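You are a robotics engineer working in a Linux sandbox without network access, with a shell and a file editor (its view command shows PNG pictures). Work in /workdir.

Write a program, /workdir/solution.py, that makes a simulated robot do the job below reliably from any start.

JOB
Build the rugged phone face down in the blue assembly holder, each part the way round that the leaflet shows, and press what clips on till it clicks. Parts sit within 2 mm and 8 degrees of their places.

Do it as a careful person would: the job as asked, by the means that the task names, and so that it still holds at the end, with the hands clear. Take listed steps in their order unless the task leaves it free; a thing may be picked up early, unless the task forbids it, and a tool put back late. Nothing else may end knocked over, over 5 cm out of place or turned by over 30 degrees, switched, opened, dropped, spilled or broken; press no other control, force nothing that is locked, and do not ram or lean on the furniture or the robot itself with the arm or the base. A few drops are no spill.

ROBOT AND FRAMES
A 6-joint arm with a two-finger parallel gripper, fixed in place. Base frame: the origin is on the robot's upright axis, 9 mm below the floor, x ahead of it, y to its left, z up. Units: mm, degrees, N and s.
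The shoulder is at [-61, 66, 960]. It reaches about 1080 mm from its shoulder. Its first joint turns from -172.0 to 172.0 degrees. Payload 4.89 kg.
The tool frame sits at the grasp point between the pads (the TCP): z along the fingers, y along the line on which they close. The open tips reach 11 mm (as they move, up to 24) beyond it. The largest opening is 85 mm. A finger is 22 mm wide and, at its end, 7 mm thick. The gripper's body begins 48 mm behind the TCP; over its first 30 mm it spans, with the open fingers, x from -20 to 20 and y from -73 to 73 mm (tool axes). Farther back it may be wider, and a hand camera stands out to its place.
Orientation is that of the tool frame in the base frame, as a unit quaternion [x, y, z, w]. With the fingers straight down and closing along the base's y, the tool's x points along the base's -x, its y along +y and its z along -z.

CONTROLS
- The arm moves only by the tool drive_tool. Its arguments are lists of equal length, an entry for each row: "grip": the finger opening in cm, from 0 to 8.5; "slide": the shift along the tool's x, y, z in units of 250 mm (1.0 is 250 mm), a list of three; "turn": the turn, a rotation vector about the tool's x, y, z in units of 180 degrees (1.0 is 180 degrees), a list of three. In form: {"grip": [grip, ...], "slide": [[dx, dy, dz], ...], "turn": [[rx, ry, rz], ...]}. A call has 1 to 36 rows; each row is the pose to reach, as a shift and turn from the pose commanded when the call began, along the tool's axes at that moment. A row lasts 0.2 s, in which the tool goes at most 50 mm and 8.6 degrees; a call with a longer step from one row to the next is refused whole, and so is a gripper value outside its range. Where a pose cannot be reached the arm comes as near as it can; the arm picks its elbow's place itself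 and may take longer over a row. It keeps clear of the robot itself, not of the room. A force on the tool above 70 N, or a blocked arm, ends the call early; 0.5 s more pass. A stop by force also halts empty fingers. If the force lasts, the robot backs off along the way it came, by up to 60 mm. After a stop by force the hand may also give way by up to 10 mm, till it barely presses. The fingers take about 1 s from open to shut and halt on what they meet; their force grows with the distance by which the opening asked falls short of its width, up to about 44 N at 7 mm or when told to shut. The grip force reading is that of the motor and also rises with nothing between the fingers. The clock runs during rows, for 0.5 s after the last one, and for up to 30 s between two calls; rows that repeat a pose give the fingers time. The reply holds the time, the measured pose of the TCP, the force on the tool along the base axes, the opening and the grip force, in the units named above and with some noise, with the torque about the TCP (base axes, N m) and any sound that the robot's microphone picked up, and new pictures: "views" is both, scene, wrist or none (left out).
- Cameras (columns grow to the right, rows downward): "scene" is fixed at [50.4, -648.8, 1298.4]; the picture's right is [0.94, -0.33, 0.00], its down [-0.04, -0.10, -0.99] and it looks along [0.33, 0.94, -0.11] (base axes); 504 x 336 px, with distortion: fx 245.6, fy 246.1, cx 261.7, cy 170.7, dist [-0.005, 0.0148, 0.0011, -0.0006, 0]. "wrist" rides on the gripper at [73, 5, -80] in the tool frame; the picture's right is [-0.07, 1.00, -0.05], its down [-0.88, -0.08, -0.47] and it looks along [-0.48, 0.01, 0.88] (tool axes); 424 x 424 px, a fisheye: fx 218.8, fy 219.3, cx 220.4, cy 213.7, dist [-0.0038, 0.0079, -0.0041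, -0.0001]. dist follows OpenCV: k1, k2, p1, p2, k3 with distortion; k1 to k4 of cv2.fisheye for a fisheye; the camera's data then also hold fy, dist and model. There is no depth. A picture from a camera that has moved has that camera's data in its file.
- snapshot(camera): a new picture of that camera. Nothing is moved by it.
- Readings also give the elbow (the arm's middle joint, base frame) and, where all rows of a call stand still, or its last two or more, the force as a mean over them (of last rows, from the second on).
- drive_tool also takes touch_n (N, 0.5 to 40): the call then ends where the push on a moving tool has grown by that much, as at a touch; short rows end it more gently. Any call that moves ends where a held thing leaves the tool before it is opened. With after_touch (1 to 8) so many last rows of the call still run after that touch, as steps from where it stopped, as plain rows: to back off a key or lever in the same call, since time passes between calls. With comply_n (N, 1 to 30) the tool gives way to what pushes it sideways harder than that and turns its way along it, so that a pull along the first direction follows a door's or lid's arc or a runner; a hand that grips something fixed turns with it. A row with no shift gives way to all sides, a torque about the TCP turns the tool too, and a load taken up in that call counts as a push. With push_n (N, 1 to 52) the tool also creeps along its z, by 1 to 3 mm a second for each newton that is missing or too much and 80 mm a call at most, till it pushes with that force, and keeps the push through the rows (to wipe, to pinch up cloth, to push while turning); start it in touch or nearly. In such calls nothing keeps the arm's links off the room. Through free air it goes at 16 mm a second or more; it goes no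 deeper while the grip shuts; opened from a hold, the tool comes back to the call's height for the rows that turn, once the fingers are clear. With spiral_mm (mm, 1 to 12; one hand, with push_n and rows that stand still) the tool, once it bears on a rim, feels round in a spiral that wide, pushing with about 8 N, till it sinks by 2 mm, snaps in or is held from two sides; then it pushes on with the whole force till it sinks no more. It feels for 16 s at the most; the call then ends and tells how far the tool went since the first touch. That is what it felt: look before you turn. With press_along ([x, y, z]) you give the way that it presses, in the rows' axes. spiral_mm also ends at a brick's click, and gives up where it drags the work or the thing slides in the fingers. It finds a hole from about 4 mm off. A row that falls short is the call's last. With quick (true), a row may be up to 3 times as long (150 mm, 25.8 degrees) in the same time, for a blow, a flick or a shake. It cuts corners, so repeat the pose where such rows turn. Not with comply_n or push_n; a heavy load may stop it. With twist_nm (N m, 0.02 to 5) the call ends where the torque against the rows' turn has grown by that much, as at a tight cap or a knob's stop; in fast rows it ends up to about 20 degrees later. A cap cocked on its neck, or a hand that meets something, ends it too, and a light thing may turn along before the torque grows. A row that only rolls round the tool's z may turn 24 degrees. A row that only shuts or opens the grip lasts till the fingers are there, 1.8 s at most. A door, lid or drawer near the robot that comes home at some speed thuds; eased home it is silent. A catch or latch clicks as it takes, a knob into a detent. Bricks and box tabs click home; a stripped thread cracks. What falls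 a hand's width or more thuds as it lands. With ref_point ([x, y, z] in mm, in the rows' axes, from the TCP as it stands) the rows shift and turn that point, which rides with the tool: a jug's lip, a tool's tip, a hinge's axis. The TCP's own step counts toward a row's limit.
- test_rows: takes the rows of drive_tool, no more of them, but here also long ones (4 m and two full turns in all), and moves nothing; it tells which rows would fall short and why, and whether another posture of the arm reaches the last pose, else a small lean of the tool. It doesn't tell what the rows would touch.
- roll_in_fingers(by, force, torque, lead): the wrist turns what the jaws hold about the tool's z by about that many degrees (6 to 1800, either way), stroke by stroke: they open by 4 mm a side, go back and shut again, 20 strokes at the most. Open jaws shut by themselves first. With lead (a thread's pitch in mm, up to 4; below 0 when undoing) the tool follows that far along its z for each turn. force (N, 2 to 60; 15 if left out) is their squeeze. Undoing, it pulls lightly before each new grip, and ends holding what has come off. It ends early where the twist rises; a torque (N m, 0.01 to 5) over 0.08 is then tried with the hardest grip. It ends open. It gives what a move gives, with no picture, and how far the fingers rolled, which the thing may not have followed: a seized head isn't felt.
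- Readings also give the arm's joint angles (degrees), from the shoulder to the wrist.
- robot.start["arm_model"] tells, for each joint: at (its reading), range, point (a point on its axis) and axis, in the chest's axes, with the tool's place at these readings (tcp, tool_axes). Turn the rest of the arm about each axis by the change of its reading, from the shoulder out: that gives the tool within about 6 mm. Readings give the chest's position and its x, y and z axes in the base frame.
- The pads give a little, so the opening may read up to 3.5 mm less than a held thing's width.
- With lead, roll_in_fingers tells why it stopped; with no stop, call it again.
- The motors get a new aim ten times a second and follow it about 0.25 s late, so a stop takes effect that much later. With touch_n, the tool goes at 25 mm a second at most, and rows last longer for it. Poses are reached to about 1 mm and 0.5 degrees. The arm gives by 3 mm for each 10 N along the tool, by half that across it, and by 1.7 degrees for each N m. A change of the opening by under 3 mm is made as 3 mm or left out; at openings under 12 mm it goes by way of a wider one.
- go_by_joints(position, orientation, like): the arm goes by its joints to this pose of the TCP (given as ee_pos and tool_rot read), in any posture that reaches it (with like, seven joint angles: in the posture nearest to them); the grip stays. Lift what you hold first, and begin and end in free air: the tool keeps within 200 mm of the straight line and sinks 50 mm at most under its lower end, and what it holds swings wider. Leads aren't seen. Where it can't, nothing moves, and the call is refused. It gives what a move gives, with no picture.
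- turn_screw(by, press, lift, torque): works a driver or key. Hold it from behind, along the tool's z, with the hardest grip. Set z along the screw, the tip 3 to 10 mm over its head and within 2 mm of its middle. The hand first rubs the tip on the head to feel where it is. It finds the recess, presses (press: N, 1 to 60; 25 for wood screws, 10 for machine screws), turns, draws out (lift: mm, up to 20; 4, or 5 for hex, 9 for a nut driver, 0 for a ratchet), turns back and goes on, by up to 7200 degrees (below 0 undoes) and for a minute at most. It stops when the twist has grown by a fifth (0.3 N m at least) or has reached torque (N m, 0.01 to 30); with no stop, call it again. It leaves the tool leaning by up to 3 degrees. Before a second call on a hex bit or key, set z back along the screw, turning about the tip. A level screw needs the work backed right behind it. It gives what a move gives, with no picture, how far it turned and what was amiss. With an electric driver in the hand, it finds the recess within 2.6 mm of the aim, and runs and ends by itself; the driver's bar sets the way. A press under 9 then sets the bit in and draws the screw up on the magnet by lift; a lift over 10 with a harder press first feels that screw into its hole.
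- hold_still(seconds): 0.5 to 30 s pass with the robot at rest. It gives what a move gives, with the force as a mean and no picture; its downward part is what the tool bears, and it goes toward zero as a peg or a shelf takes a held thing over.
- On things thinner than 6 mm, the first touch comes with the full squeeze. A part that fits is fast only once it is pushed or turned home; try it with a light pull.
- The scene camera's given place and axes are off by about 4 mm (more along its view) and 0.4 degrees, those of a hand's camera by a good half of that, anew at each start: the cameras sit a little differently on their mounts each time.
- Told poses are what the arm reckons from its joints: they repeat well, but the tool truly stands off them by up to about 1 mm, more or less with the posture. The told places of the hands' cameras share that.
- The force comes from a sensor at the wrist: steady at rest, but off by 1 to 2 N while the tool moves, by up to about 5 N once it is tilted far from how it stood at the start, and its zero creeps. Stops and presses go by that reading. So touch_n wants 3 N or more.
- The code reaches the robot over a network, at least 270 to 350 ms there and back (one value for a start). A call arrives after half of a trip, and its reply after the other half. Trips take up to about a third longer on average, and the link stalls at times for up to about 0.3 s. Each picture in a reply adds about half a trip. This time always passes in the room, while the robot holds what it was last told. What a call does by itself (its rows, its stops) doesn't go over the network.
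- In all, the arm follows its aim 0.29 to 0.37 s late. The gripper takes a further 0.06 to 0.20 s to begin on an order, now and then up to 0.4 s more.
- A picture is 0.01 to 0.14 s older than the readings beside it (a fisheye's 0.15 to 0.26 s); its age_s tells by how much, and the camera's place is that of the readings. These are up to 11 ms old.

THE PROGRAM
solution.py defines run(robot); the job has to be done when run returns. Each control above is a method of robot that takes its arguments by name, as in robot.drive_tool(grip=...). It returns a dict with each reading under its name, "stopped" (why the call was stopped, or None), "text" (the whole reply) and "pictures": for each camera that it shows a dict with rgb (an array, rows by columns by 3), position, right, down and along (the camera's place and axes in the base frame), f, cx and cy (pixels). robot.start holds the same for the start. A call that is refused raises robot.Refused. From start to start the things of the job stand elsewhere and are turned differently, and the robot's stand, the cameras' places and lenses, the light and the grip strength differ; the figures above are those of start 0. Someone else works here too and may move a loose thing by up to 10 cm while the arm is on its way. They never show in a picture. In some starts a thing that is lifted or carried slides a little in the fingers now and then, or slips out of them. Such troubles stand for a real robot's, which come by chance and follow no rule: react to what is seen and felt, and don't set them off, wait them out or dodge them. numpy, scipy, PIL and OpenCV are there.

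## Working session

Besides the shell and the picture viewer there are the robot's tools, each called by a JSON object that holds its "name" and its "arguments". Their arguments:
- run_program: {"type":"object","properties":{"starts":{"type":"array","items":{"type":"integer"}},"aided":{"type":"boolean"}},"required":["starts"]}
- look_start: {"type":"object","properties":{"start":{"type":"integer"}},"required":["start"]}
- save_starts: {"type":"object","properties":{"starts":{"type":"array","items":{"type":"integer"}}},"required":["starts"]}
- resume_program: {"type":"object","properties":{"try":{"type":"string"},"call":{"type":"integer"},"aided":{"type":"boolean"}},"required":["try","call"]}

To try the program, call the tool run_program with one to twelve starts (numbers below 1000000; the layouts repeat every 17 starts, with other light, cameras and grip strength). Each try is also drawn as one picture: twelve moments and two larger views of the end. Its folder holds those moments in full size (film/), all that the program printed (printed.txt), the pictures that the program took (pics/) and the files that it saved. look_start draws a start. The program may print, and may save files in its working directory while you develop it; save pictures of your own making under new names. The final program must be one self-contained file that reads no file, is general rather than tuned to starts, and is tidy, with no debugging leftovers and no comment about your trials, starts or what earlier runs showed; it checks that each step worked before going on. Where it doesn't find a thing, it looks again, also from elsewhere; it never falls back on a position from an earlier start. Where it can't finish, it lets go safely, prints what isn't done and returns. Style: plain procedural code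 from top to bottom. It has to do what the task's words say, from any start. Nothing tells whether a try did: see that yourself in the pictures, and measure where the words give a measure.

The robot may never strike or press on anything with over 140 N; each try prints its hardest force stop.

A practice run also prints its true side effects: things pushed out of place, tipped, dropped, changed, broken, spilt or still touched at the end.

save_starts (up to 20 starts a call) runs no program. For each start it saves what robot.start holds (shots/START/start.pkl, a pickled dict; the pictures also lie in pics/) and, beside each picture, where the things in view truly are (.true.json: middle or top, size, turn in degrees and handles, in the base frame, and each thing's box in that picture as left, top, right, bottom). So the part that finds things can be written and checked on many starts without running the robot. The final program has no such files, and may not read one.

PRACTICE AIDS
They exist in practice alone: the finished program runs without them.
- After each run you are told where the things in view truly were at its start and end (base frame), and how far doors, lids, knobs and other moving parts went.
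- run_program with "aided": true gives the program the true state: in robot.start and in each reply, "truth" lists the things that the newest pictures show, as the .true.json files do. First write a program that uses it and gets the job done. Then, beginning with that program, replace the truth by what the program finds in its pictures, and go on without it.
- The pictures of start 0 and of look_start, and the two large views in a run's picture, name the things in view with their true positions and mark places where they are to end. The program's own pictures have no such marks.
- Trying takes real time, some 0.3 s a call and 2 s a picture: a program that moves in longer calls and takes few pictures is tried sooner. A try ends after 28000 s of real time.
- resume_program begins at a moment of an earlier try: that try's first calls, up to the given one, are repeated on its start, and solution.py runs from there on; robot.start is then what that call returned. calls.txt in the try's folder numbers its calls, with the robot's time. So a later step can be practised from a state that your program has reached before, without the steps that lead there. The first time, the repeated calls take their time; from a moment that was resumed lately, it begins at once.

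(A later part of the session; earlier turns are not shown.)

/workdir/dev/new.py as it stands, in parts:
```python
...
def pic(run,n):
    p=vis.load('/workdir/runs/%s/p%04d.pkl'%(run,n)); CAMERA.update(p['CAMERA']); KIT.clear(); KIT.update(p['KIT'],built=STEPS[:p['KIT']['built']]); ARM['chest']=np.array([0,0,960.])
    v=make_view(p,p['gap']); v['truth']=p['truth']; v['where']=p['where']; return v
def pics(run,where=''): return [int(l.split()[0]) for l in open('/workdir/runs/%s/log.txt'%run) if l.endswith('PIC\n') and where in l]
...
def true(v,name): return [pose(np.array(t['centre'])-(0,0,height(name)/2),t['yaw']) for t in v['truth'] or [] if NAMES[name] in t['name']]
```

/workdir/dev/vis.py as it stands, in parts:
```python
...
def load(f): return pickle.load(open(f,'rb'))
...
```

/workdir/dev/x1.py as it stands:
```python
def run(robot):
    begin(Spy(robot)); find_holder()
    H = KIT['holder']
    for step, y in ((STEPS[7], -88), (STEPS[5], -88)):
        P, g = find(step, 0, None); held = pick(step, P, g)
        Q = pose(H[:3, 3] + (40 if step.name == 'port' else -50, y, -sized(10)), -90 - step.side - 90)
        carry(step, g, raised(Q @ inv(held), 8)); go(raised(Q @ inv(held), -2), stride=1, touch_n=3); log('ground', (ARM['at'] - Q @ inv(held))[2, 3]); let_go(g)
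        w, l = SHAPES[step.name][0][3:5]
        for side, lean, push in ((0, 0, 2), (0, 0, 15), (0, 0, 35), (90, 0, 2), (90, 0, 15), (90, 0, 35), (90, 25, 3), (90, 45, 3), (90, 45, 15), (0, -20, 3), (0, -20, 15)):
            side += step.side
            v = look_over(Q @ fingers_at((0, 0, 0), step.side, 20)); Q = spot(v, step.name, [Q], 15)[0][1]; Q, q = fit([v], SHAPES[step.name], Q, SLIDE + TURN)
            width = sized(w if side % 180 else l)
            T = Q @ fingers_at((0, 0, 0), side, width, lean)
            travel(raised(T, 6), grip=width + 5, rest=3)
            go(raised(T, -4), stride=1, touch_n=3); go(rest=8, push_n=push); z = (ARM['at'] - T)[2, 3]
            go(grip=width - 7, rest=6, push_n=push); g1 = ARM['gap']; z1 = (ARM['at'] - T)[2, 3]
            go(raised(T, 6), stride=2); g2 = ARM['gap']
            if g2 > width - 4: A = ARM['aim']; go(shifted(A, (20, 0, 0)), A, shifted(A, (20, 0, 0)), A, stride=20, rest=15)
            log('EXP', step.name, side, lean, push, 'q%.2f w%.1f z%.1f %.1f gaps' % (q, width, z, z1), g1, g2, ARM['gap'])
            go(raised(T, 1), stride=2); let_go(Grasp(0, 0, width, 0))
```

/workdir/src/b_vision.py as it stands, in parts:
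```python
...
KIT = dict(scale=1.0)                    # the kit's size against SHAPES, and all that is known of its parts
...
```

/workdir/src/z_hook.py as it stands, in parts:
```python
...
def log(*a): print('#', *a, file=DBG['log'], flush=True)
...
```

```bash
cd /workdir/src; cat d_job.py | head -420
```

```text
# ---------------------------------------------------------------- the holder

BOARD_SIDES = {True: (220, 280, 340), False: (-150, -205, -260)}  # where to look for large and for small parts
WHOLE_BENCH = range(-290, 420, 70)
STACK = ('holder', 'screen', 'frame', 'logic', 'link', 'shell')
PEDESTAL = 3.5  # how far the parts on the boards lie above the holder's plate


def find_holder():
    """Finds the holder, and by it the kit's scale and the camera's true place and colour cast."""
    for x, y in ((600, 340), (600, 160), (600, 520), (600, -20), (480, 700), (480, 340), (480, -200)):
        bench = pose(ARM['chest'] + (x, y, -210))
        H = spot_holder(look_down(bench[:3, 3] + (0, 0, 340)), shifted(bench, (60, 0, 0)))
        if H is None:
            continue
        views = [look_down(H[:3, 3] + (-20, dy, 230)) for dy in (-40, 20, 80)]
        H = spot_holder(views[1], H)
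        if H is None:
            continue
        H, quality = fit(views, SHAPES['holder'], H, SLIDE + SINK + TURN + SCALE, softnesses=(4, 2))
        if quality > 0.6 and 0.8 < KIT['scale'] < 1.2:
            return measure_holder(min(H, H @ pose(yaw=180), key=lambda T: -T[0, 1]))
        KIT['scale'] = 1.0
    return False


def measure_holder(H):
    views = []
    for side, lean, place in ((180, (0, 0), (-70, 0, 55)), (180, (0, 0), (-10, 0, 55)), (270, (0, 0), (-10, 0, 55)),
                              (270, (0, 25), (-40, 0, 60)), (270, (0, 0), (-75, 35, 55)), (270, (25, 0), (-70, -20, 65)),
                              (270, (-25, 0), (-70, 20, 65)), (360, (0, 0), (-70, 0, 55)), (360, (0, 0), (-10, 0, 55))):
        T = H @ pose(yaw=side) @ pose(place) @ DOWN @ twist([0, 0, 0, *np.radians(lean), 0])
        go(within_reach(T), rest=1)
        views.append(look())
    shape = SHAPES['holder']
    H, _ = fit(views, shape, H, SLIDE + SINK + TURN + SCALE + MOUNT, softnesses=(3,))
    H = max(H, H @ pose(yaw=180), key=lambda T: sum(compare(view, [(shape, T)], 0, 1.5)[2] for view in views))
    plate = H @ fingers_at((0, 0, 0), 0, 0)
    go(raised(plate, 15), grip=0, rest=4)
    H = raised(H, touch(plate))
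    go(raised(plate, 30))
    H, quality = fit(views, shape, H, SLIDE + TURN + SCALE + MOUNT)
    blocks = [plan_view(view, H @ pose(sized(b[1], b[2], b[7])), 1, 1, 0.5) for view in views for b in shape if b[0] == 'white']
    white = np.median(np.concatenate([image[seen > 0] for image, seen, _ in blocks]), 0)
    CAMERA['cast'] = white / white.mean()
    KIT.update(holder=H, built=[], levels=[], taken=[], surveys={})
    return quality > 0.6


def seat(step):
    return KIT[step.on] @ pose(sized(*step.at))


def assembly(name):
    """The shape of a part together with what has been built onto it."""
    shape, rim = list(SHAPES[name]), max(block[7] for block in SHAPES[name])
    for step in KIT['built']:
        if step.on == name and step.name not in ('screen', 'frame', 'link'):
            x, y, z = step.at
            shape += [(b[0], b[1] + x, b[2] + y, *b[3:6], min(max(b[6] + z, rim), max(b[6:8]) + z), b[7] + z) for b in assembly(step.name)]
    return shape


def phone(focus=None):
    """What stands in the holder, as the things under the part in focus and the things over it."""
    stack = [name for name in ('holder', 'screen', 'frame') if name in KIT]
    things = [(assembly(name), KIT[name]) for name in stack]
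    link = [(SHAPES['link'], KIT['link'])] if 'link' in KIT and 'shell' not in KIT else []
    if focus in stack:
        return things[:stack.index(focus)], link
    return things, link


def realign(view, name, held=()):
    """Corrects the known pose of a thing in the holder by the view, and with it those of the things on top."""
    under, over = phone(name)
    before = KIT[name]
    T, _ = fit([view], assembly(name), before, SLIDE + TURN, under, [*over, *held], (0,))
    if apart(T, before) < 2.5:
        KIT.update({each: T @ inv(before) @ KIT[each] for each in STACK[STACK.index(name):] if each in KIT})

# ---------------------------------------------------------------- finding a part


# direct: whether the arm can seat the part with this grasp, rather than only bring it nearer.
Grasp = namedtuple('Grasp', 'side lean width direct')


def hold(step, grasp):
    """The tool's pose on the part, in the part's axes."""
    low = sized(step.edge) - step.depth - 11 * abs(np.sin(np.radians(grasp.lean)))
    if grasp.lean:
        low = max(low, -3.6 if extent(step.name) > 25 else 0.4)
    return fingers_at((*sized(*step.hold), low), grasp.side, grasp.width, grasp.lean)


def pinches(step):
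    """The sides from which the part can be pinched, each with the width between the fingers and a cost."""
    ways = [(step.side, sized(step.width), 0), (step.side + 180, sized(step.width), 2)]
    if step.hold == (0, 0) and extent(step.name) < 40:
        for side, width in zip((90, 0, 270, 180), sized(*SHAPES[step.name][0][3:5] * 2)):
            ways += [(side + skew, (width + 8 * abs(np.sin(np.radians(skew)))) / np.cos(np.radians(skew)), 20 + abs(skew) / 2)
                     for skew in range(-21, 22, 7)]
    return ways


def plan_grasp(step, P, failures):
    """The part's pose, turned to suit the arm if it looks the same so, and the grasp; or None if it is out of reach."""
    plans = []
    for U in [P @ pose(yaw=yaw) for yaw in range(0, 360, max(30, 360 // SYMMETRY.get(step.name, 1)))]:
        for side, width, cost in pinches(step):
            for lean in sorted(range(-20, 51, 2), key=abs):
                G = hold(step, Grasp(side, lean, width, False))
                if reachable(U @ G, raised(U @ G, 36)):
                    upright = abs(lean) <= (0 if step.name in ('logic', 'link') else 8 if 'spare' in KIT else 16)
                    direct = cost < 20 and upright and reachable(raised(seat(step) @ G, 30))
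                    cost = (cost if direct else max(cost, 19)) + abs(posture(U @ G)[1]) / 100 + max(lean / 4, -lean / 3)
                    plans.append((cost, U, Grasp(side, lean, width, direct)))
                    break
    plans.sort(key=lambda plan: plan[0])
    plans = [plan[1:] for plan in plans if plan[0] < plans[0][0] + 10]
    return plans[failures // 2 % len(plans)] if plans else None


def rival_likeness(view, name, places):
    """How much each place looks like another small part that is still to be built in."""
    rivals = {step.name for step in STEPS if step not in KIT['built'] and step.name != name and extent(step.name) < SMALL}
    rivals = rivals if extent(name) < SMALL else ()
    return np.max([np.zeros(len(places))] + [[score for score, _ in spot(view, rival, places, 3)] for rival in rivals], 0)


def candidates(name, views):
    """Places where two of the views agree that the part may lie, the likeliest first, each with these views."""
    level = KIT['holder'][2, 3] + sized(PEDESTAL)
    seats = [seat(step) for step in STEPS if step.on in KIT and (step in KIT['built'] or step.name == name == 'bumper')]
    places = []
    for view in views:
        for score, P in spot(view, name, [at_height(eye(view), level)], 165, 6):
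            if score > -0.3 and all(apart(P, Q) > 7 for Q in places + seats + KIT['taken']):
                places.append(P)
    if not places:
        return []
    seen = [spot(view, name, places, 6) for view in views]
    rivals = [rival_likeness(view, name, [P for _, P in spots]) for view, spots in zip(views, seen)]
    ranked = []
    for k in range(len(places)):
        a, b = np.argsort([-spots[k][0] for spots in seen])[:2]
        own = (seen[a][k][0] + seen[b][k][0]) / 2
        on_holder = (abs(inv(KIT['holder']) @ places[k])[:2, 3] < sized(56, 88)).all()
        merit = own + 2 * min(0.1, own - (rivals[a][k] + rivals[b][k]) / 2) - 0.4 * on_holder
        if merit > 0.3 and seen[b][k][0] > 0:
            ranked.append((merit, seen[a][k][1], [views[a], views[b]]))
    return [entry[1:] for entry in sorted(ranked, key=lambda entry: -entry[0])[:3]]


def look_over(T):
    """A picture from nearly straight above what the fingers would hold in the pose T."""
    back = -T[:3, 0] * (1, 1, 0) / np.hypot(*T[:2, 0])
    poses = [shifted(raised(T, 33), way * back) for way in (45, 30, 15, 0)]
    travel(next((U for U in poses if reachable(U)), poses[-1]), grip=85, rest=2)
    return look()


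def level_of(step, P, grasp, doubted):
    """The height of the part's underside: as felt before on its like nearby, or else felt on its top now."""
    for Q in KIT['levels'][::-1]:
        if not doubted and apart(P, Q) < (250 if extent(step.name) > 25 else 120) and abs(P - Q)[2, 3] < 2.5:
            return Q[2, 3]
    point = sized(*step.feel[0]) if step.clips and step.feel else (0, 0, height(step.name))
    top = P @ fingers_at(point, grasp.side, 0, grasp.lean)
    go(raised(top, 16), grip=0, rest=5)
    KIT['levels'].append(raised(P, touch(top, 8, 10)))
    go(raised(ARM['aim'], 16), stride=8)
    return KIT['levels'][-1][2, 3]


def inspect(step, P, far_views, failures):
    """Looks closely at a place. Gives the pose of the part there and the grasp for it, or None if it isn't there."""
    name, shape = step.name, SHAPES[step.name]
    free = SLIDE if SYMMETRY.get(name) == ROUND else SLIDE + TURN
    plan = plan_grasp(step, P, failures)
    if plan is None:
        return None
    above = look_over(plan[0] @ hold(step, plan[1]))
    score, P = spot(above, name, [P], 12)[0]
    if score < max(0.15 if extent(name) < SMALL else 0.43, rival_likeness(above, name, [P])[0] - 0.08):
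        return None
    turns = (0,) if name in SYMMETRY else (0, 180)
    P, quality = max((fit([above], shape, P @ pose(yaw=yaw), free) for yaw in turns), key=lambda result: result[1])
    plan = plan_grasp(step, P, failures)
    if quality < 0.6 or plan is None:
        return None
    P, grasp = plan
    P, _ = fit(far_views + [above], shape, P, SLIDE + SINK, softnesses=(2, 1))
    if abs(P - plan[0])[2, 3] > 22:
        return None
    P, _ = fit([above], shape, at_height(P, level_of(step, P, grasp, failures > 0)), free)
    go(raised(P @ hold(step, grasp), 14), grip=grasp.width + 25, rest=3)
    beside = look()
    Q, quality = fit([beside], shape, P, SLIDE)
    if quality < 0.4 or apart(P, Q) > 2.5:
        return None
    return fit([above, beside], shape, P, free, softnesses=(0,))[0], grasp


def find(step, failures, last_seen):
    """Looks where the part was last, then over its board, then over the whole bench."""
    H, board = KIT['holder'], BOARD_SIDES[extent(step.name) > 25]
    rounds = [(board, False), (board, True), (WHOLE_BENCH, True)]
    if last_seen is not None:
        y = (last_seen - H)[1, 3]
        rounds[0] = ((y - 30, y + 40), True)
    for stations, anew in rounds:
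        if anew or stations not in KIT['surveys']:
            KIT['surveys'][stations] = [look_down(H[:3, 3] + (-40, y, 210)) for y in stations]
            KIT['taken'] = [P for P in KIT['taken'] if not anew]
        for P, views in candidates(step.name, KIT['surveys'][stations]):
            plan = inspect(step, P, views, failures)
            if plan is not None:
                return plan
    return None

# ---------------------------------------------------------------- moving a part


def holding(grasp):
    return abs(ARM['gap'] - grasp.width) < min(4, 0.6 + 0.12 * grasp.width)


def let_go(grasp):
    go(grip=max(grasp.width + 4, ARM['gap'] + 4, 12.3), rest=3)
    go(raised(ARM['aim'], 15), stride=5)


def pick(step, P, grasp):
    """Takes hold of the part. Gives its pose in the tool's axes, or None."""
    G = hold(step, grasp)
    go(raised(P @ G, 10), grip=grasp.width + 7, rest=2)
    if go(P @ G, stride=2, touch_n=4):
        settle(P @ G, (0.8, 0.8, 0.25))
    off = (inv(P) @ ARM['at'] - G)[:3, 3]
    off -= G[:3, 1] * (G[:3, 1] @ off)  # the fingers centre the part between them
    if off[2] < 2.5:
        go(grip=grasp.width - 6, rest=3)
    if holding(grasp) and go(raised(ARM['aim'], 12), stride=6):
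        return inv(shifted(G, off))
    let_go(grasp)
    return None


def carry(step, grasp, T):
    clearance = max(19, (seat(step) - KIT['holder'])[2, 3] + (25 if step.name == 'link' else 13))
    return holding(grasp) and travel(T, clearance, stride=20, rest=2) and holding(grasp)


def put_aside(step, grasp, held, pedestal):
    """Lays the part on an empty pedestal, turned so that the arm can take it well from there."""
    def cost(yaw):
        P = pedestal @ pose(yaw=yaw)
        T, plan = P @ inv(held), plan_grasp(step, P, 0)
        return (not reachable(T, raised(T, 30)), not (plan and plan[1].direct),
                abs((yaw + 90) % 180 - 90) + abs(posture(T)[1] - posture(ARM['aim'])[1]) / 6)

    T = pedestal @ pose(yaw=min((a + b for a in (0, 180) for b in range(-18, 19, 6)), key=cost)) @ inv(held)
    if carry(step, grasp, raised(T, 7)):
        go(raised(T, -1.5), stride=1, touch_n=3)
    let_go(grasp)


def rub(radius):
    """Slides what is under the fingers round a small circle, pressing lightly, so that it finds its recess."""
    A = ARM['aim']
    circle = [shifted(A, (radius * np.cos(a), radius * np.sin(a), 0)) for a in np.arange(18) * np.pi / 8]
    drive([A] * 2 + circle + [A] * 3, push_n=4)


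def place(step, grasp, held):
    """Brings the part over its seat, aims by a last look, and sets it in. Tells whether it got there."""
    name, hover = step.name, 8.5 if step.width > 52 or step.name == 'link' else 6.5
    if not carry(step, grasp, raised(seat(step) @ inv(held), 13 if step.on == 'shell' else hover)):
        let_go(grasp)
        return False
    view = look()
    U = hand(view) @ held
    slid, _ = fit([view], SHAPES[name], U, SLIDE + TURN if extent(name) > 20 else SLIDE, sum(phone(), []))
    if step.width > 52 or 1.2 < apart(U, slid) < 8:
        U = slid
    for base in ('holder',) + dict(frame=('frame',), logic=('frame', 'logic'), shell=('shell',)).get(step.on, ()) * (step.width < 52):
        realign(view, base, [(SHAPES[name], U)])
    S = seat(step)
    T = pose(S[:3, 3], yaw_of(S) - yaw_of(U)) @ shifted(hand(view), -U[:3, 3])
    settle(raised(T, hover - 1), (0.18, 0.18, 1))
    ARM['clicked'] = False
    if name in DROPS:
        go(raised(ARM['aim'], DROPS[name] - (ARM['at'] - T)[2, 3]), stride=0.8)
    else:
        go(raised(ARM['aim'], -hover - 4), stride=0.8, touch_n=3)
        for radius in (0.8, 1.4):
            if holding(grasp) and not step.clips and step.edge > 4 and (ARM['at'] - T)[2, 3] > 1.2:
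                rub(radius)
        go(rest=5, push_n=1.5)
    let_go(grasp)
    return True


def tops(step, side):
    """Poses of the shut fingers on the seated part."""
    points = [sized(*point) for point in step.feel] or [(*sized(*step.hold), height(step.name))]
    return [seat(step) @ fingers_at(point, side, 0) for point in points]


def lies_flat(T):
    """Feels whether the part lies down in its recess, and helps it in if it rides on the rim."""
    go(raised(T, 10), grip=0, rest=4)
    proud = touch(T)
    for radius in (1.2, 2.2):
        if 0.9 < proud < 3:
            rub(radius)
            proud = (ARM['at'] - T)[2, 3]
    go(raised(ARM['aim'], 12), stride=6)
    return -1.5 < proud < 0.9


def clicks_home(T):
    """Presses the part, harder by degrees, until it clicks; but not while it stands too high to be on its clips."""
    go(raised(T, 12), grip=0, rest=4)
    proud = touch(T, 6)
    for radius in (0, 1.2, 2.2):
        if radius and -1.5 < proud < 4:
            rub(radius)
            proud = (ARM['at'] - T)[2, 3]
        for force in (8, 13, 19, 26, 34, 43, 52):
            if -1.5 < proud < 1.9 and not ARM['clicked'] and not go(rest=10, push_n=force):
                break
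        go(rest=8, push_n=3)
        proud = (ARM['at'] - T)[2, 3]
        if ARM['clicked']:
            break
    go(raised(ARM['aim'], 15), stride=5)
    return ARM['clicked']


def seated(step, side):
    first, *others = tops(step, side)
    return (clicks_home if step.clips else lies_flat)(first) and all(map(lies_flat, others))


def install(step):
    """Builds one part in; if it is lost or misses its seat, finds it again and starts over."""
    sources, last_seen, failures = [], None, 0
    for _ in range(7):
        plan = find(step, failures, last_seen)
        if plan is None:
            return False
        P, grasp = plan
        sources.append(P)
        held = pick(step, P, grasp)
        if held is None:
            failures += 1
        elif not grasp.direct:
            put_aside(step, grasp, held, KIT.get('spare', P))
        elif place(step, grasp, held) and seated(step, grasp.side):
            KIT['taken'] += sources
            if step.name == 'frame':
                KIT['spare'] = sources[0]
            return True
        last_seen = ARM['at']
    return False


def record(step):
    KIT[step.name] = seat(step)
    KIT['built'].append(step)


def build():
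    if not find_holder():
        return STEPS
    for k, step in enumerate(STEPS):
        if not install(step):
            return STEPS[k:]
        record(step)
    return []


def run(robot):
    begin(robot)
    left = build()
    go(raised(ARM['aim'], 80))
    print('Not built in: ' + ', '.join(step.name for step in left) if left else 'The phone is built.')
```

```bash
cd /workdir/src; sed -i "s/    H = KIT\['holder'\]\$/    H = KIT['holder']; KIT['frame'] = seat(STEPS[1])/" ../dev/x1.py; head -4 ../dev/x1.py; ./mk.sh 99 "" "" ../dev/x1.py; cat ../dev/an.sh ../dev/new.py ../dev/ed.py ../dev/sp.py ../dev/tr.py ../dev/lg.sh ../dev/br.sh; ls ../runs; nproc; df -h /workdir | tail -1
```

```text
def run(robot):
    begin(Spy(robot)); find_holder()
    H = KIT['holder']; KIT['frame'] = seat(STEPS[1])
    for step, y in ((STEPS[7], -88), (STEPS[5], -88)):
built
#!/bin/bash
# anomalies only
/workdir/dev/br.sh "$1" '==|SLID|LOST|PICKFAIL|NOCLICK|NOTFLAT|!!|REDO' | sed -E 's/ \([0-9. -]+ y[-0-9.]+\)//g; s/ l0 w[0-9.]+ True//g; s/@[0-9]+ placed; //g; s/(@[0-9]+) REJECT; (@[0-9]+ REJECT; )*/\1 REJ; /g; s/place.carry.travel left the tool; @[0-9]+ //g; s/\[ */[/g; s/ y0 tilt 0//g; s/ 0 y-?0?\.0\)/)/g' | grep -v '^END$' | cut -c1-${2:-420}
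import sys, glob, time, os
os.environ['OMP_NUM_THREADS']=os.environ['OPENBLAS_NUM_THREADS']='1'
for _f in ('a_head','b_vision','c_arm','d_job'): exec(compile(open('/workdir/src/%s.py'%_f).read(),'/workdir/src/%s.py'%_f,'exec'))
import vis
np.set_printoptions(precision=2, suppress=True, linewidth=200)
def pic(run,n):
    p=vis.load('/workdir/runs/%s/p%04d.pkl'%(run,n)); CAMERA.update(p['CAMERA']); KIT.clear(); KIT.update(p['KIT'],built=STEPS[:p['KIT']['built']]); ARM['chest']=np.array([0,0,960.])
    v=make_view(p,p['gap']); v['truth']=p['truth']; v['where']=p['where']; return v
def pics(run,where=''): return [int(l.split()[0]) for l in open('/workdir/runs/%s/log.txt'%run) if l.endswith('PIC\n') and where in l]
def b(T): return '(%.1f %.1f %.1f y%.1f)' % (*T[:3, 3], yaw_of(T))
def overlay(v,things,centre,c=110,size=660,gamma=.7):
    uv0=np.round(pixels(v,apply(inv(eye(v)),centre)))-c//2; k=size/c
    im=cv2.warpAffine(v['rgb'],np.float32([[k,0,-(uv0[0]-.5)*k-.5],[0,k,-(uv0[1]-.5)*k-.5]]),(size,size),flags=cv2.INTER_CUBIC); im=np.uint8(255*(np.clip(im,0,255)/255)**gamma)
    for shape,T in things:
        for bl in shape:
            uv=pixels(v,apply(inv(eye(v))@T,KIT['scale']*lifted(outline(*bl[1:6],*bl[8:]),max(bl[6:8]))))
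            cv2.polylines(im,[np.int32(((uv-uv0+.5)*k-.5)*16)],True,(0,255,0),1,cv2.LINE_AA,4)
    return im[::-1,::-1].copy()
NAMES = dict(screen='screen', frame='mid frame', ear='ear sp', selfie='selfie', motor='coin', port='port board', ringer='ringer', logic='logic', large='large cam', wide='wide cam', reader='reader', shield='shield', battery='phone battery', link='link', shell='back shell', guard='guard', bumper='bumper')
def true(v,name): return [pose(np.array(t['centre'])-(0,0,height(name)/2),t['yaw']) for t in v['truth'] or [] if NAMES[name] in t['name']]
import re
def sub(f,a,b):
    f='/workdir/src/'+f; s=open(f).read(); assert s.count(a)>=1,(f,a); open(f,'w').write(s.replace(a,b))
def func(f,name,new):
    f='/workdir/src/'+f; s=open(f).read(); m=re.search(r'^def %s\(.*?(?=\n\n\n(def|@)|\n\n# ---|\Z)'%name,s,re.S|re.M); assert m,name
    open(f,'w').write(s[:m.start()]+new.strip('\n')+('\n' if m.end()==len(s) else '')+s[m.end():])
import vis, sys, glob, cv2, numpy as np
# sp.py run size crop n1 n2 ... : crops about the fingertips
d='/workdir/runs/'+sys.argv[1]; size=int(sys.argv[2]); c=int(sys.argv[3]); ims=[]
for n in sys.argv[4:]:
    p=vis.load(d+'/p%04d.pkl'%int(n)); uv=vis.project(p,p['at'][:3,3]+p['at'][:3,2]*24)
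    if c>=424: uv=(212,212)
    im=cv2.getRectSubPix(p['rgb'],(c,c),tuple(float(round(u))+.5 for u in uv))[::-1,::-1]
    ims.append(vis.label(255*(cv2.resize(im,(size,size),interpolation=cv2.INTER_CUBIC)/255.)**.75,n))
vis.save('a',vis.grid(ims,max(1,min(len(ims),1600//size))))
from new import *
# tr.py run name : true pose history of a thing
last={}
for n in pics(sys.argv[1]):
    p=vis.load('/workdir/runs/%s/p%04d.pkl'%(sys.argv[1],n))
    for t in p['truth'] or []:
        if any(k in t['name'] for k in sys.argv[2:]):
            s=(t['centre'],t['yaw'],t['tilt'])
            if s not in last.setdefault(t['name'],[]): last[t['name']].append(s); print(n,p['where'],STEPS[p['KIT']['built']].name,t['name'],str(s).replace('.0',''))
#!/bin/bash
awk -v a=$2 -v b=$3 '{ if ($1 ~ /^[0-9]+$/) n=$1; if (n>=a && n<=b) print }' /workdir/runs/$1/log.txt | grep -Ev "${4:-XXXX}" | sed 's/stopped in row//' | tr -s ' ' | tr -d "',{}" | cut -c1-220
#!/bin/bash
# brief: br.sh runs [only]
/workdir/dev/sh.sh "$1" '^# fit|cands|spot|picked' "$2" | sed -E 's/ wall [0-9]+ cpu [0-9]+//; s/ w[0-9.]+ True//; s/@[0-9]+ placed; //; s/ \(the readings.*stop\)//; s/force on the tool passed its limit at//; s/ l0;/;/; s/plan //g; s/touch /t/g; s/STATE //'
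002_start1
003_start14
004_start14
005_start14
006_start0
006_start1
006_start2
006_start3
006_start4
006_start5
006_start6
006_start7
006_start8
007_start1
008_start0
008_start10
008_start13
008_start16
008_start18
008_start2
008_start31
008_start5
008_start7
008_start8
009_start14
010_start14
011_start14
012_start14
013_start14
014_start14
015_start14
016_start14
017_start14
018_start14
019_start1
020_start1
021_start1
022_start1
023_start1
024_start1
025_start1
026_start1
027_start14
027_start2
027_start3
027_start7
028_start0
028_start10
028_start11
028_start12
028_start13
028_start15
028_start16
028_start4
028_start5
028_start6
028_start8
028_start9
029_start14
2
/dev/vda        252G  3.4G   78G   5% /
```

{"name": "run_program", "arguments": {"starts": [14], "aided": true}}

```text
start 14: the program ran to its end; ended at 743 s after 312 calls; force stops 1, the hardest at 70 N; side effects: none; picture: runs/030_start14/film.png
truly, at the start (base frame, mm): touch screen module middle [524.0, 653.0, 755.0], turned -90.0 degrees; logic board middle [652.0, 656.0, 755.0], turned -87.0 degrees; ringer speaker middle [590.0, 103.0, 757.0], turned 93.0 degrees; green port board middle [541.0, 239.0, 757.0], turned 64.0 degrees; rugged phone battery middle [651.0, 573.0, 756.0], turned -90.0 degrees; metal mid frame middle [524.0, 572.0, 756.0], turned -90.0 degrees; large camera middle [637.0, 99.0, 757.0], turned 67.0 degrees; copper shield can middle [640.0, 147.0, 757.0], turned -91.0 degrees; white card reader middle [587.0, 196.0, 757.0], turned -114.0 degrees; orange link strip middle [652.0, 494.0, 756.0], turned -90.0 degrees; orange back shell middle [525.0, 492.0, 758.0], turned -90.0 degrees; black lens guard middle [535.0, 172.0, 757.0],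 turned -91.0 degrees; module board middle [562.0, 172.0, 748.0], turned -91.0 degrees; square microscope column middle [570.0, -43.0, 766.0], turned -85.0 degrees; stand parts board middle [628.0, -111.0, 748.0], turned -85.0 degrees; leaflet middle [870.0, 482.0, 876.0], turned -82.0 degrees
truly, at the end (base frame, mm): touch screen module middle [524.0, 653.0, 755.0], turned -90.0 degrees; logic board middle [549.0, 302.0, 742.0], turned -90.0 degrees; red selfie camera middle [591.0, 224.0, 751.0], turned -90.0 degrees; ear speaker middle [645.0, 233.0, 757.0], turned -22.0 degrees; ringer speaker middle [593.0, 92.0, 757.0], turned 94.0 degrees; green port board middle [636.0, 292.0, 744.0], turned 175.0 degrees; rugged phone battery middle [651.0, 573.0, 756.0], turned -90.0 degrees; metal mid frame middle [524.0, 572.0, 756.0], turned -90.0 degrees; large camera middle [640.0, 89.0, 757.0], turned 68.0 degrees; blue wide camera middle [643.0, 183.0, 757.0], turned -90.0 degrees; copper shield can middle [643.0, 137.0, 757.0], turned -90.0 degrees; white card reader middle [588.0, 185.0, 757.0], turned -113.0 degrees; orange link strip middle [652.0, 494.0, 756.0], turned -90.0 degrees; orange back shell middle [525.0, 492.0, 758.0], turned -90.0 degrees; black lens guard middle [537.0, 160.0, 757.0], turned -90.0 degrees; black rubber bumper middle [588.0, 134.0, 757.0], turned 93.0 degrees
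```

```bash
cd /workdir/runs/030_start14; grep -E "EXP|ground|limit" log.txt | cut -c1-200
```

```text
# ground 7.977041171967471
# EXP logic -90 0 2 q0.71 w46.3 z5.4 7.3 gaps 39.2 39.2 39.2
# EXP logic -90 0 15 q0.75 w46.3 z7.4 3.8 gaps 39.6 39.6 39.6
77  158.3 {'push_n': 35} [550.7, 295.7, 762.1] F [-4.69, 4.62, 19.21] gap 51.3 62.7 2.0 stopped in row 6: the force on the tool passed its limit at 70 N (the readings are from after the stop); the com
# EXP logic -90 0 35 q0.82 w46.3 z-0.1 3.2 gaps 41.1 37.6 37.6
# EXP logic 0 0 2 q0.74 w31.5 z-0.4 0.1 gaps 31.2 31.2 31.2
# EXP logic 0 0 15 q0.75 w31.5 z-0.5 -0.0 gaps 31.2 31.2 31.2
# EXP logic 0 0 35 q0.77 w31.5 z-0.5 -0.0 gaps 31.7 31.7 31.7
# EXP logic 0 25 3 q0.76 w31.5 z-0.2 0.3 gaps 31.2 31.2 31.2
# EXP logic 0 45 3 q0.76 w31.5 z-0.1 0.3 gaps 31.2 31.2 31.2
# EXP logic 0 45 15 q0.75 w31.5 z-0.4 0.3 gaps 31.2 31.2 31.2
# EXP logic -90 -20 3 q0.71 w46.3 z8.2 10.1 gaps 40.0 40.0 40.0
# EXP logic -90 -20 15 q0.69 w46.3 z7.2 9.3 gaps 40.7 40.7 40.7
# ground 0.5862247031803918
# EXP port 0 0 2 q0.93 w14.8 z0.2 0.3 gaps 14.7 14.7 14.7
# EXP port 0 0 15 q0.93 w14.8 z0.1 0.3 gaps 14.7 14.7 14.7
# EXP port 0 0 35 q0.92 w14.8 z0.1 0.4 gaps 14.7 14.7 14.7
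# EXP port 90 0 2 q0.92 w22.2 z-0.2 0.1 gaps 22.0 22.0 22.0
# EXP port 90 0 15 q0.93 w22.2 z-0.3 0.1 gaps 22.0 22.0 22.0
# EXP port 90 0 35 q0.92 w22.2 z-0.3 0.1 gaps 22.0 22.0 22.0
# EXP port 90 25 3 q0.92 w22.2 z-0.1 0.2 gaps 22.0 22.0 22.0
# EXP port 90 45 3 q0.91 w22.2 z0.0 0.3 gaps 22.0 22.0 22.0
# EXP port 90 45 15 q0.92 w22.2 z0.1 0.3 gaps 22.0 22.0 22.0
# EXP port 0 -20 3 q0.92 w14.8 z-0.1 0.1 gaps 14.7 14.7 14.7
# EXP port 0 -20 15 q0.92 w14.8 z-0.0 -0.0 gaps 14.7 14.7 14.7
```

```bash
cd /workdir
python3 - <<'E'
import glob,re,json,numpy as np
for d in sorted(glob.glob('runs/028*')+glob.glob('runs/027*')):
    out=[];cur=[]
    for l in open(d+'/log.txt'):
        m=re.match(r'# fit3\(\S+ \S+ (\S+)',l)
        if m: cur.append(float(m[1]))
        m=re.match(r'# STATE (\w+)',l)
        if m and cur: out.append(m[1][:2]+'/'.join('%.0f'%c for c in cur)); cur=[]
    print(d[9:],' '.join(out))
E
ls shots | tr '\n' ' '; ls shots/0 shots/0/pics; python3 -c "
import json;d=json.load(open('/workdir/shots/0/pics/000_scene.true.json'));print(str(d)[:700])"
```

```text
start14 sc-4/-0 fr-1 ea0 se1 mo0 po1 ri0 lo-1 la1 wi-0 re1 sh-2 ba-1 li-1 sh-1 gu1 bu0 bu0 bu-0 bu-1
start2 sc4/-0 fr-0 ea-1 se2 mo1 po0 ri-1 lo-1/-0 la-0 wi-1 re-1 sh-2 ba0 li-2/-2 sh-1 gu0 bu-1 bu-0 bu-1 bu-0
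start3 
start7 sc6/-0 fr-1 ea-1 se-1 mo-0 po0 ri-0 lo-0/-0 la-0 wi-0 re-1 sh-2 ba0 li-1 sh-1 gu-0 bu-1 bu0 bu-2/-1 bu-14/-0
start0 sc3/-0 fr-0 ea-2 se-1 mo-1 po-0 ri-2 lo-1/-0 la-1/0/-2/-1/-1 wi-2 re-2 sh-4 ba0
start10 sc-2/-1 fr-1 ea-1 se-4 mo1 po1 ri-0 lo-1/-1 la1 wi1 re-1 sh-2 ba-0 li-1 sh-0 gu0 bu-1 bu-1 bu-1
start11 sc-8/-0 fr-1/-1 ea-2 se0
start12 sc-1/-1 fr-0 ea-1 se-2 mo-2 po-0 ri-1 lo-1/0 la-0 wi-1 re-1 sh-3 ba-1 li-1 sh-1 gu-1 bu-3 bu-2 bu-2
start13 sc-0/-0 fr-1 ea-1 se1 mo-1 po-0 ri-1 lo0/-1 la-0 wi-1 re-4 sh-2 ba-0 li-1/-2 sh-1 gu0 bu-0 bu-1 bu-0 bu-0
start15 sc10/-0 fr-1 ea-0 se-1 mo-1 po-0 ri-1 lo-1/-0
start16 sc5/-1 fr-1 ea-2 se-2 mo0 po-2 ri-2 lo-2/-1 la-3 wi-3 re-3 sh-3 ba0 li-2 sh-0 gu-1 bu-1 bu-3 bu-1 bu-1
start4 sc-13/-0 fr-0 ea0 se-1 mo-1 po-1 ri-0 lo-0/-1 la0 wi1 re-1 sh-2 ba-1 li-1 sh-1 gu0 bu-1 bu-1 bu-2 bu-2
start5 sc-6/-0 fr-1 ea-2 se-2 mo0 po-1
start6 sc3/-0 fr-0 ea-1 se-1 mo-1 po-0 ri0 lo-0 la-1 wi1 re-0 sh-2 ba-0 li-1 sh-1 gu-0 bu-0 bu1 bu-1 bu-1/-13
start8 sc-6/-0 fr-1 ea-1 se-1 mo-1 po-2
start9 sc-8/-1 fr-1 ea-1 se-0 mo-2 po-0 ri-3 lo-1/-1 la-2 wi-2 re-0 sh-3 ba-0 li-2/-2 sh-1 gu-0 bu-2 bu-1 bu-1 bu-1
0 1 10 11 12 13 14 15 16 2 3 4 5 6 7 8 9 shots/0:
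pics
start.pkl

shots/0/pics:
000_scene.json
000_scene.png
000_scene.true.json
000_wrist.json
000_wrist.png
000_wrist.true.json
{'time_s': 0.0, 'things': [{'name': 'touch screen module', 'centre': [572.0, 721.0, 764.0], 'size': [58.0, 132.0, 4.0], 'yaw': -89.0, 'tilt': 0, 'foot_top_z': [762.0, 766.0], 'box': [258, 229, 280, 235]}, {'name': 'rugged phone battery', 'centre': [710.0, 636.0, 765.0], 'size': [46.0, 52.0, 6.0], 'yaw': -89.0, 'tilt': 0, 'foot_top_z': [762.0, 768.0], 'box': [290, 232, 300, 236]}, {'name': 'metal mid frame', 'centre': [573.0, 634.0, 764.0], 'size': [58.0, 132.0, 5.0], 'yaw': -89.0, 'tilt': 0, 'foot_top_z': [762.0, 767.0], 'box': [262, 233, 286, 240]}, {'name': 'orange back shell', 'centre': [574.0, 547.0, 767.0], 'size': [58.0, 132.0, 10.0], 'yaw': -89.0, 'tilt': 0, 'foot_top_z': [762.0, 772.
```

```bash
cd /workdir; python3 - <<'E'
import glob,json,numpy as np
for s in range(17):
    th={}
    for c in ('scene','wrist'):
        for t in json.load(open('shots/%d/pics/000_%s.true.json'%(s,c)))['things']: th[t['name']]=t
    H=[t for n,t in th.items() if 'holder' in n and 'assembly' in n][0]; c=np.array(H['centre']); z=H['foot_top_z'][0]
    out=[]
    for n,t in th.items():
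        d=np.array(t['centre'])-c
        if t['foot_top_z'][1]-z>30 and abs(d[1])<600 and abs(d[0])<400: out.append('%s(%d,%d h%d %dx%d)'%(n.split()[-1],d[0],d[1],t['foot_top_z'][1]-z,*t['size'][:2]))
    print(s,c[:2],' '.join(out),[n for n,t in th.items() if t['tilt']>3 and 'leaf' not in n])
E
```

```text
Traceback (most recent call last):
  File "<stdin>", line 6, in <module>
IndexError: list index out of range
```

View /workdir/runs/030_start14/film.png

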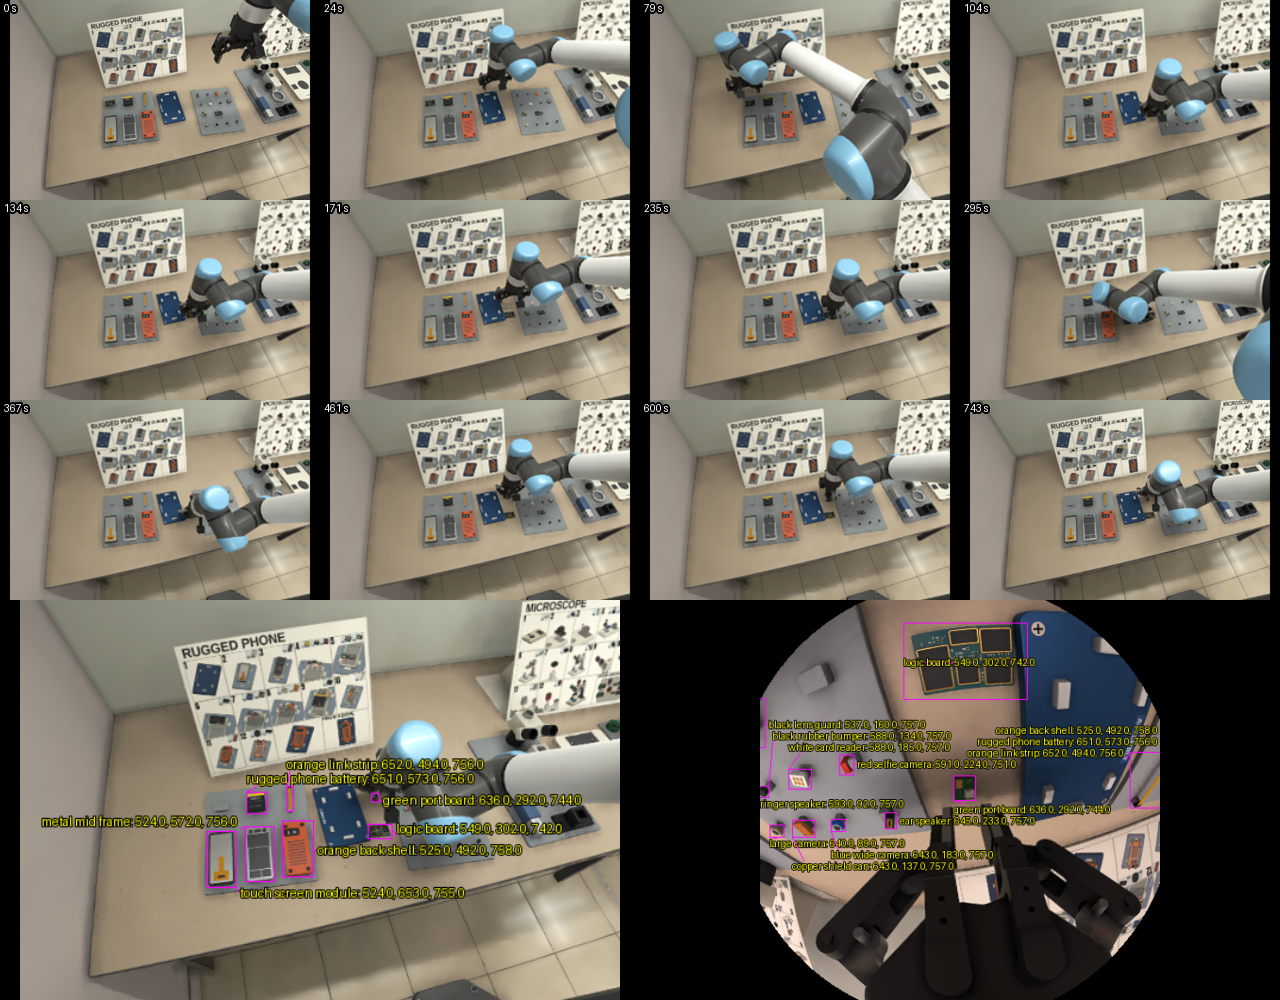

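```bash
cd /workdir/dev; cat > t20.py <<'E'
from new import *
import json
for d in sorted(glob.glob('/workdir/runs/028*')+glob.glob('/workdir/runs/027*')):
    run=d.split('/')[-1]; s=int(run.split('start')[1]); v=pic(run,pics(run)[16]); c=KIT['holder'][:3,3]; th={}
    for cam in ('scene','wrist'):
        for t in json.load(open('/workdir/shots/%d/pics/000_%s.true.json'%(s,cam)))['things']: th[t['name']+str(t['centre'])]=t
    out=[]
    for n,t in th.items():
        q=np.array(t['centre'])-c
        if t['foot_top_z'][1]-c[2]>20 and abs(q[1])<480 and abs(q[0])<400: out.append('%s(%d,%d h%d %dx%d y%d)'%(t['name'].split()[-1],q[0],q[1],t['foot_top_z'][1]-c[2],*t['size'][:2],t['yaw']))
    print(s,c[:2].round(),' '.join(out))
E
python3 t20.py
```

```text
14 [601. 381.] column(-31,-423 h32 31x31 y-85) leaflet(268,101 h260 426x195 y-82)
2 [850. 237.] column(-108,-409 h31 31x31 y-95)
3 [758. 239.] column(-120,-401 h35 34x34 y-96)
7 [667. 461.] 
0 [674. 379.] 
10 [788. 158.] column(-122,-399 h35 34x34 y-97)
11 [696. 381.] column(-81,-412 h35 34x34 y-91)
12 [721. 331.] column(-35,-420 h32 33x33 y-84)
13 [759. 394.] 
15 [687. 347.] column(-42,-418 h34 33x33 y-86)
16 [679. 412.] 
4 [704. 359.] column(-64,-422 h28 30x30 y-89)
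5 [722. 423.] 
6 [636. 361.] column(-54,-417 h34 33x33 y-87)
8 [766. 211.] column(-112,-403 h35 34x34 y-95)
9 [771. 328.] column(-119,-404 h34 33x33 y-96)
```

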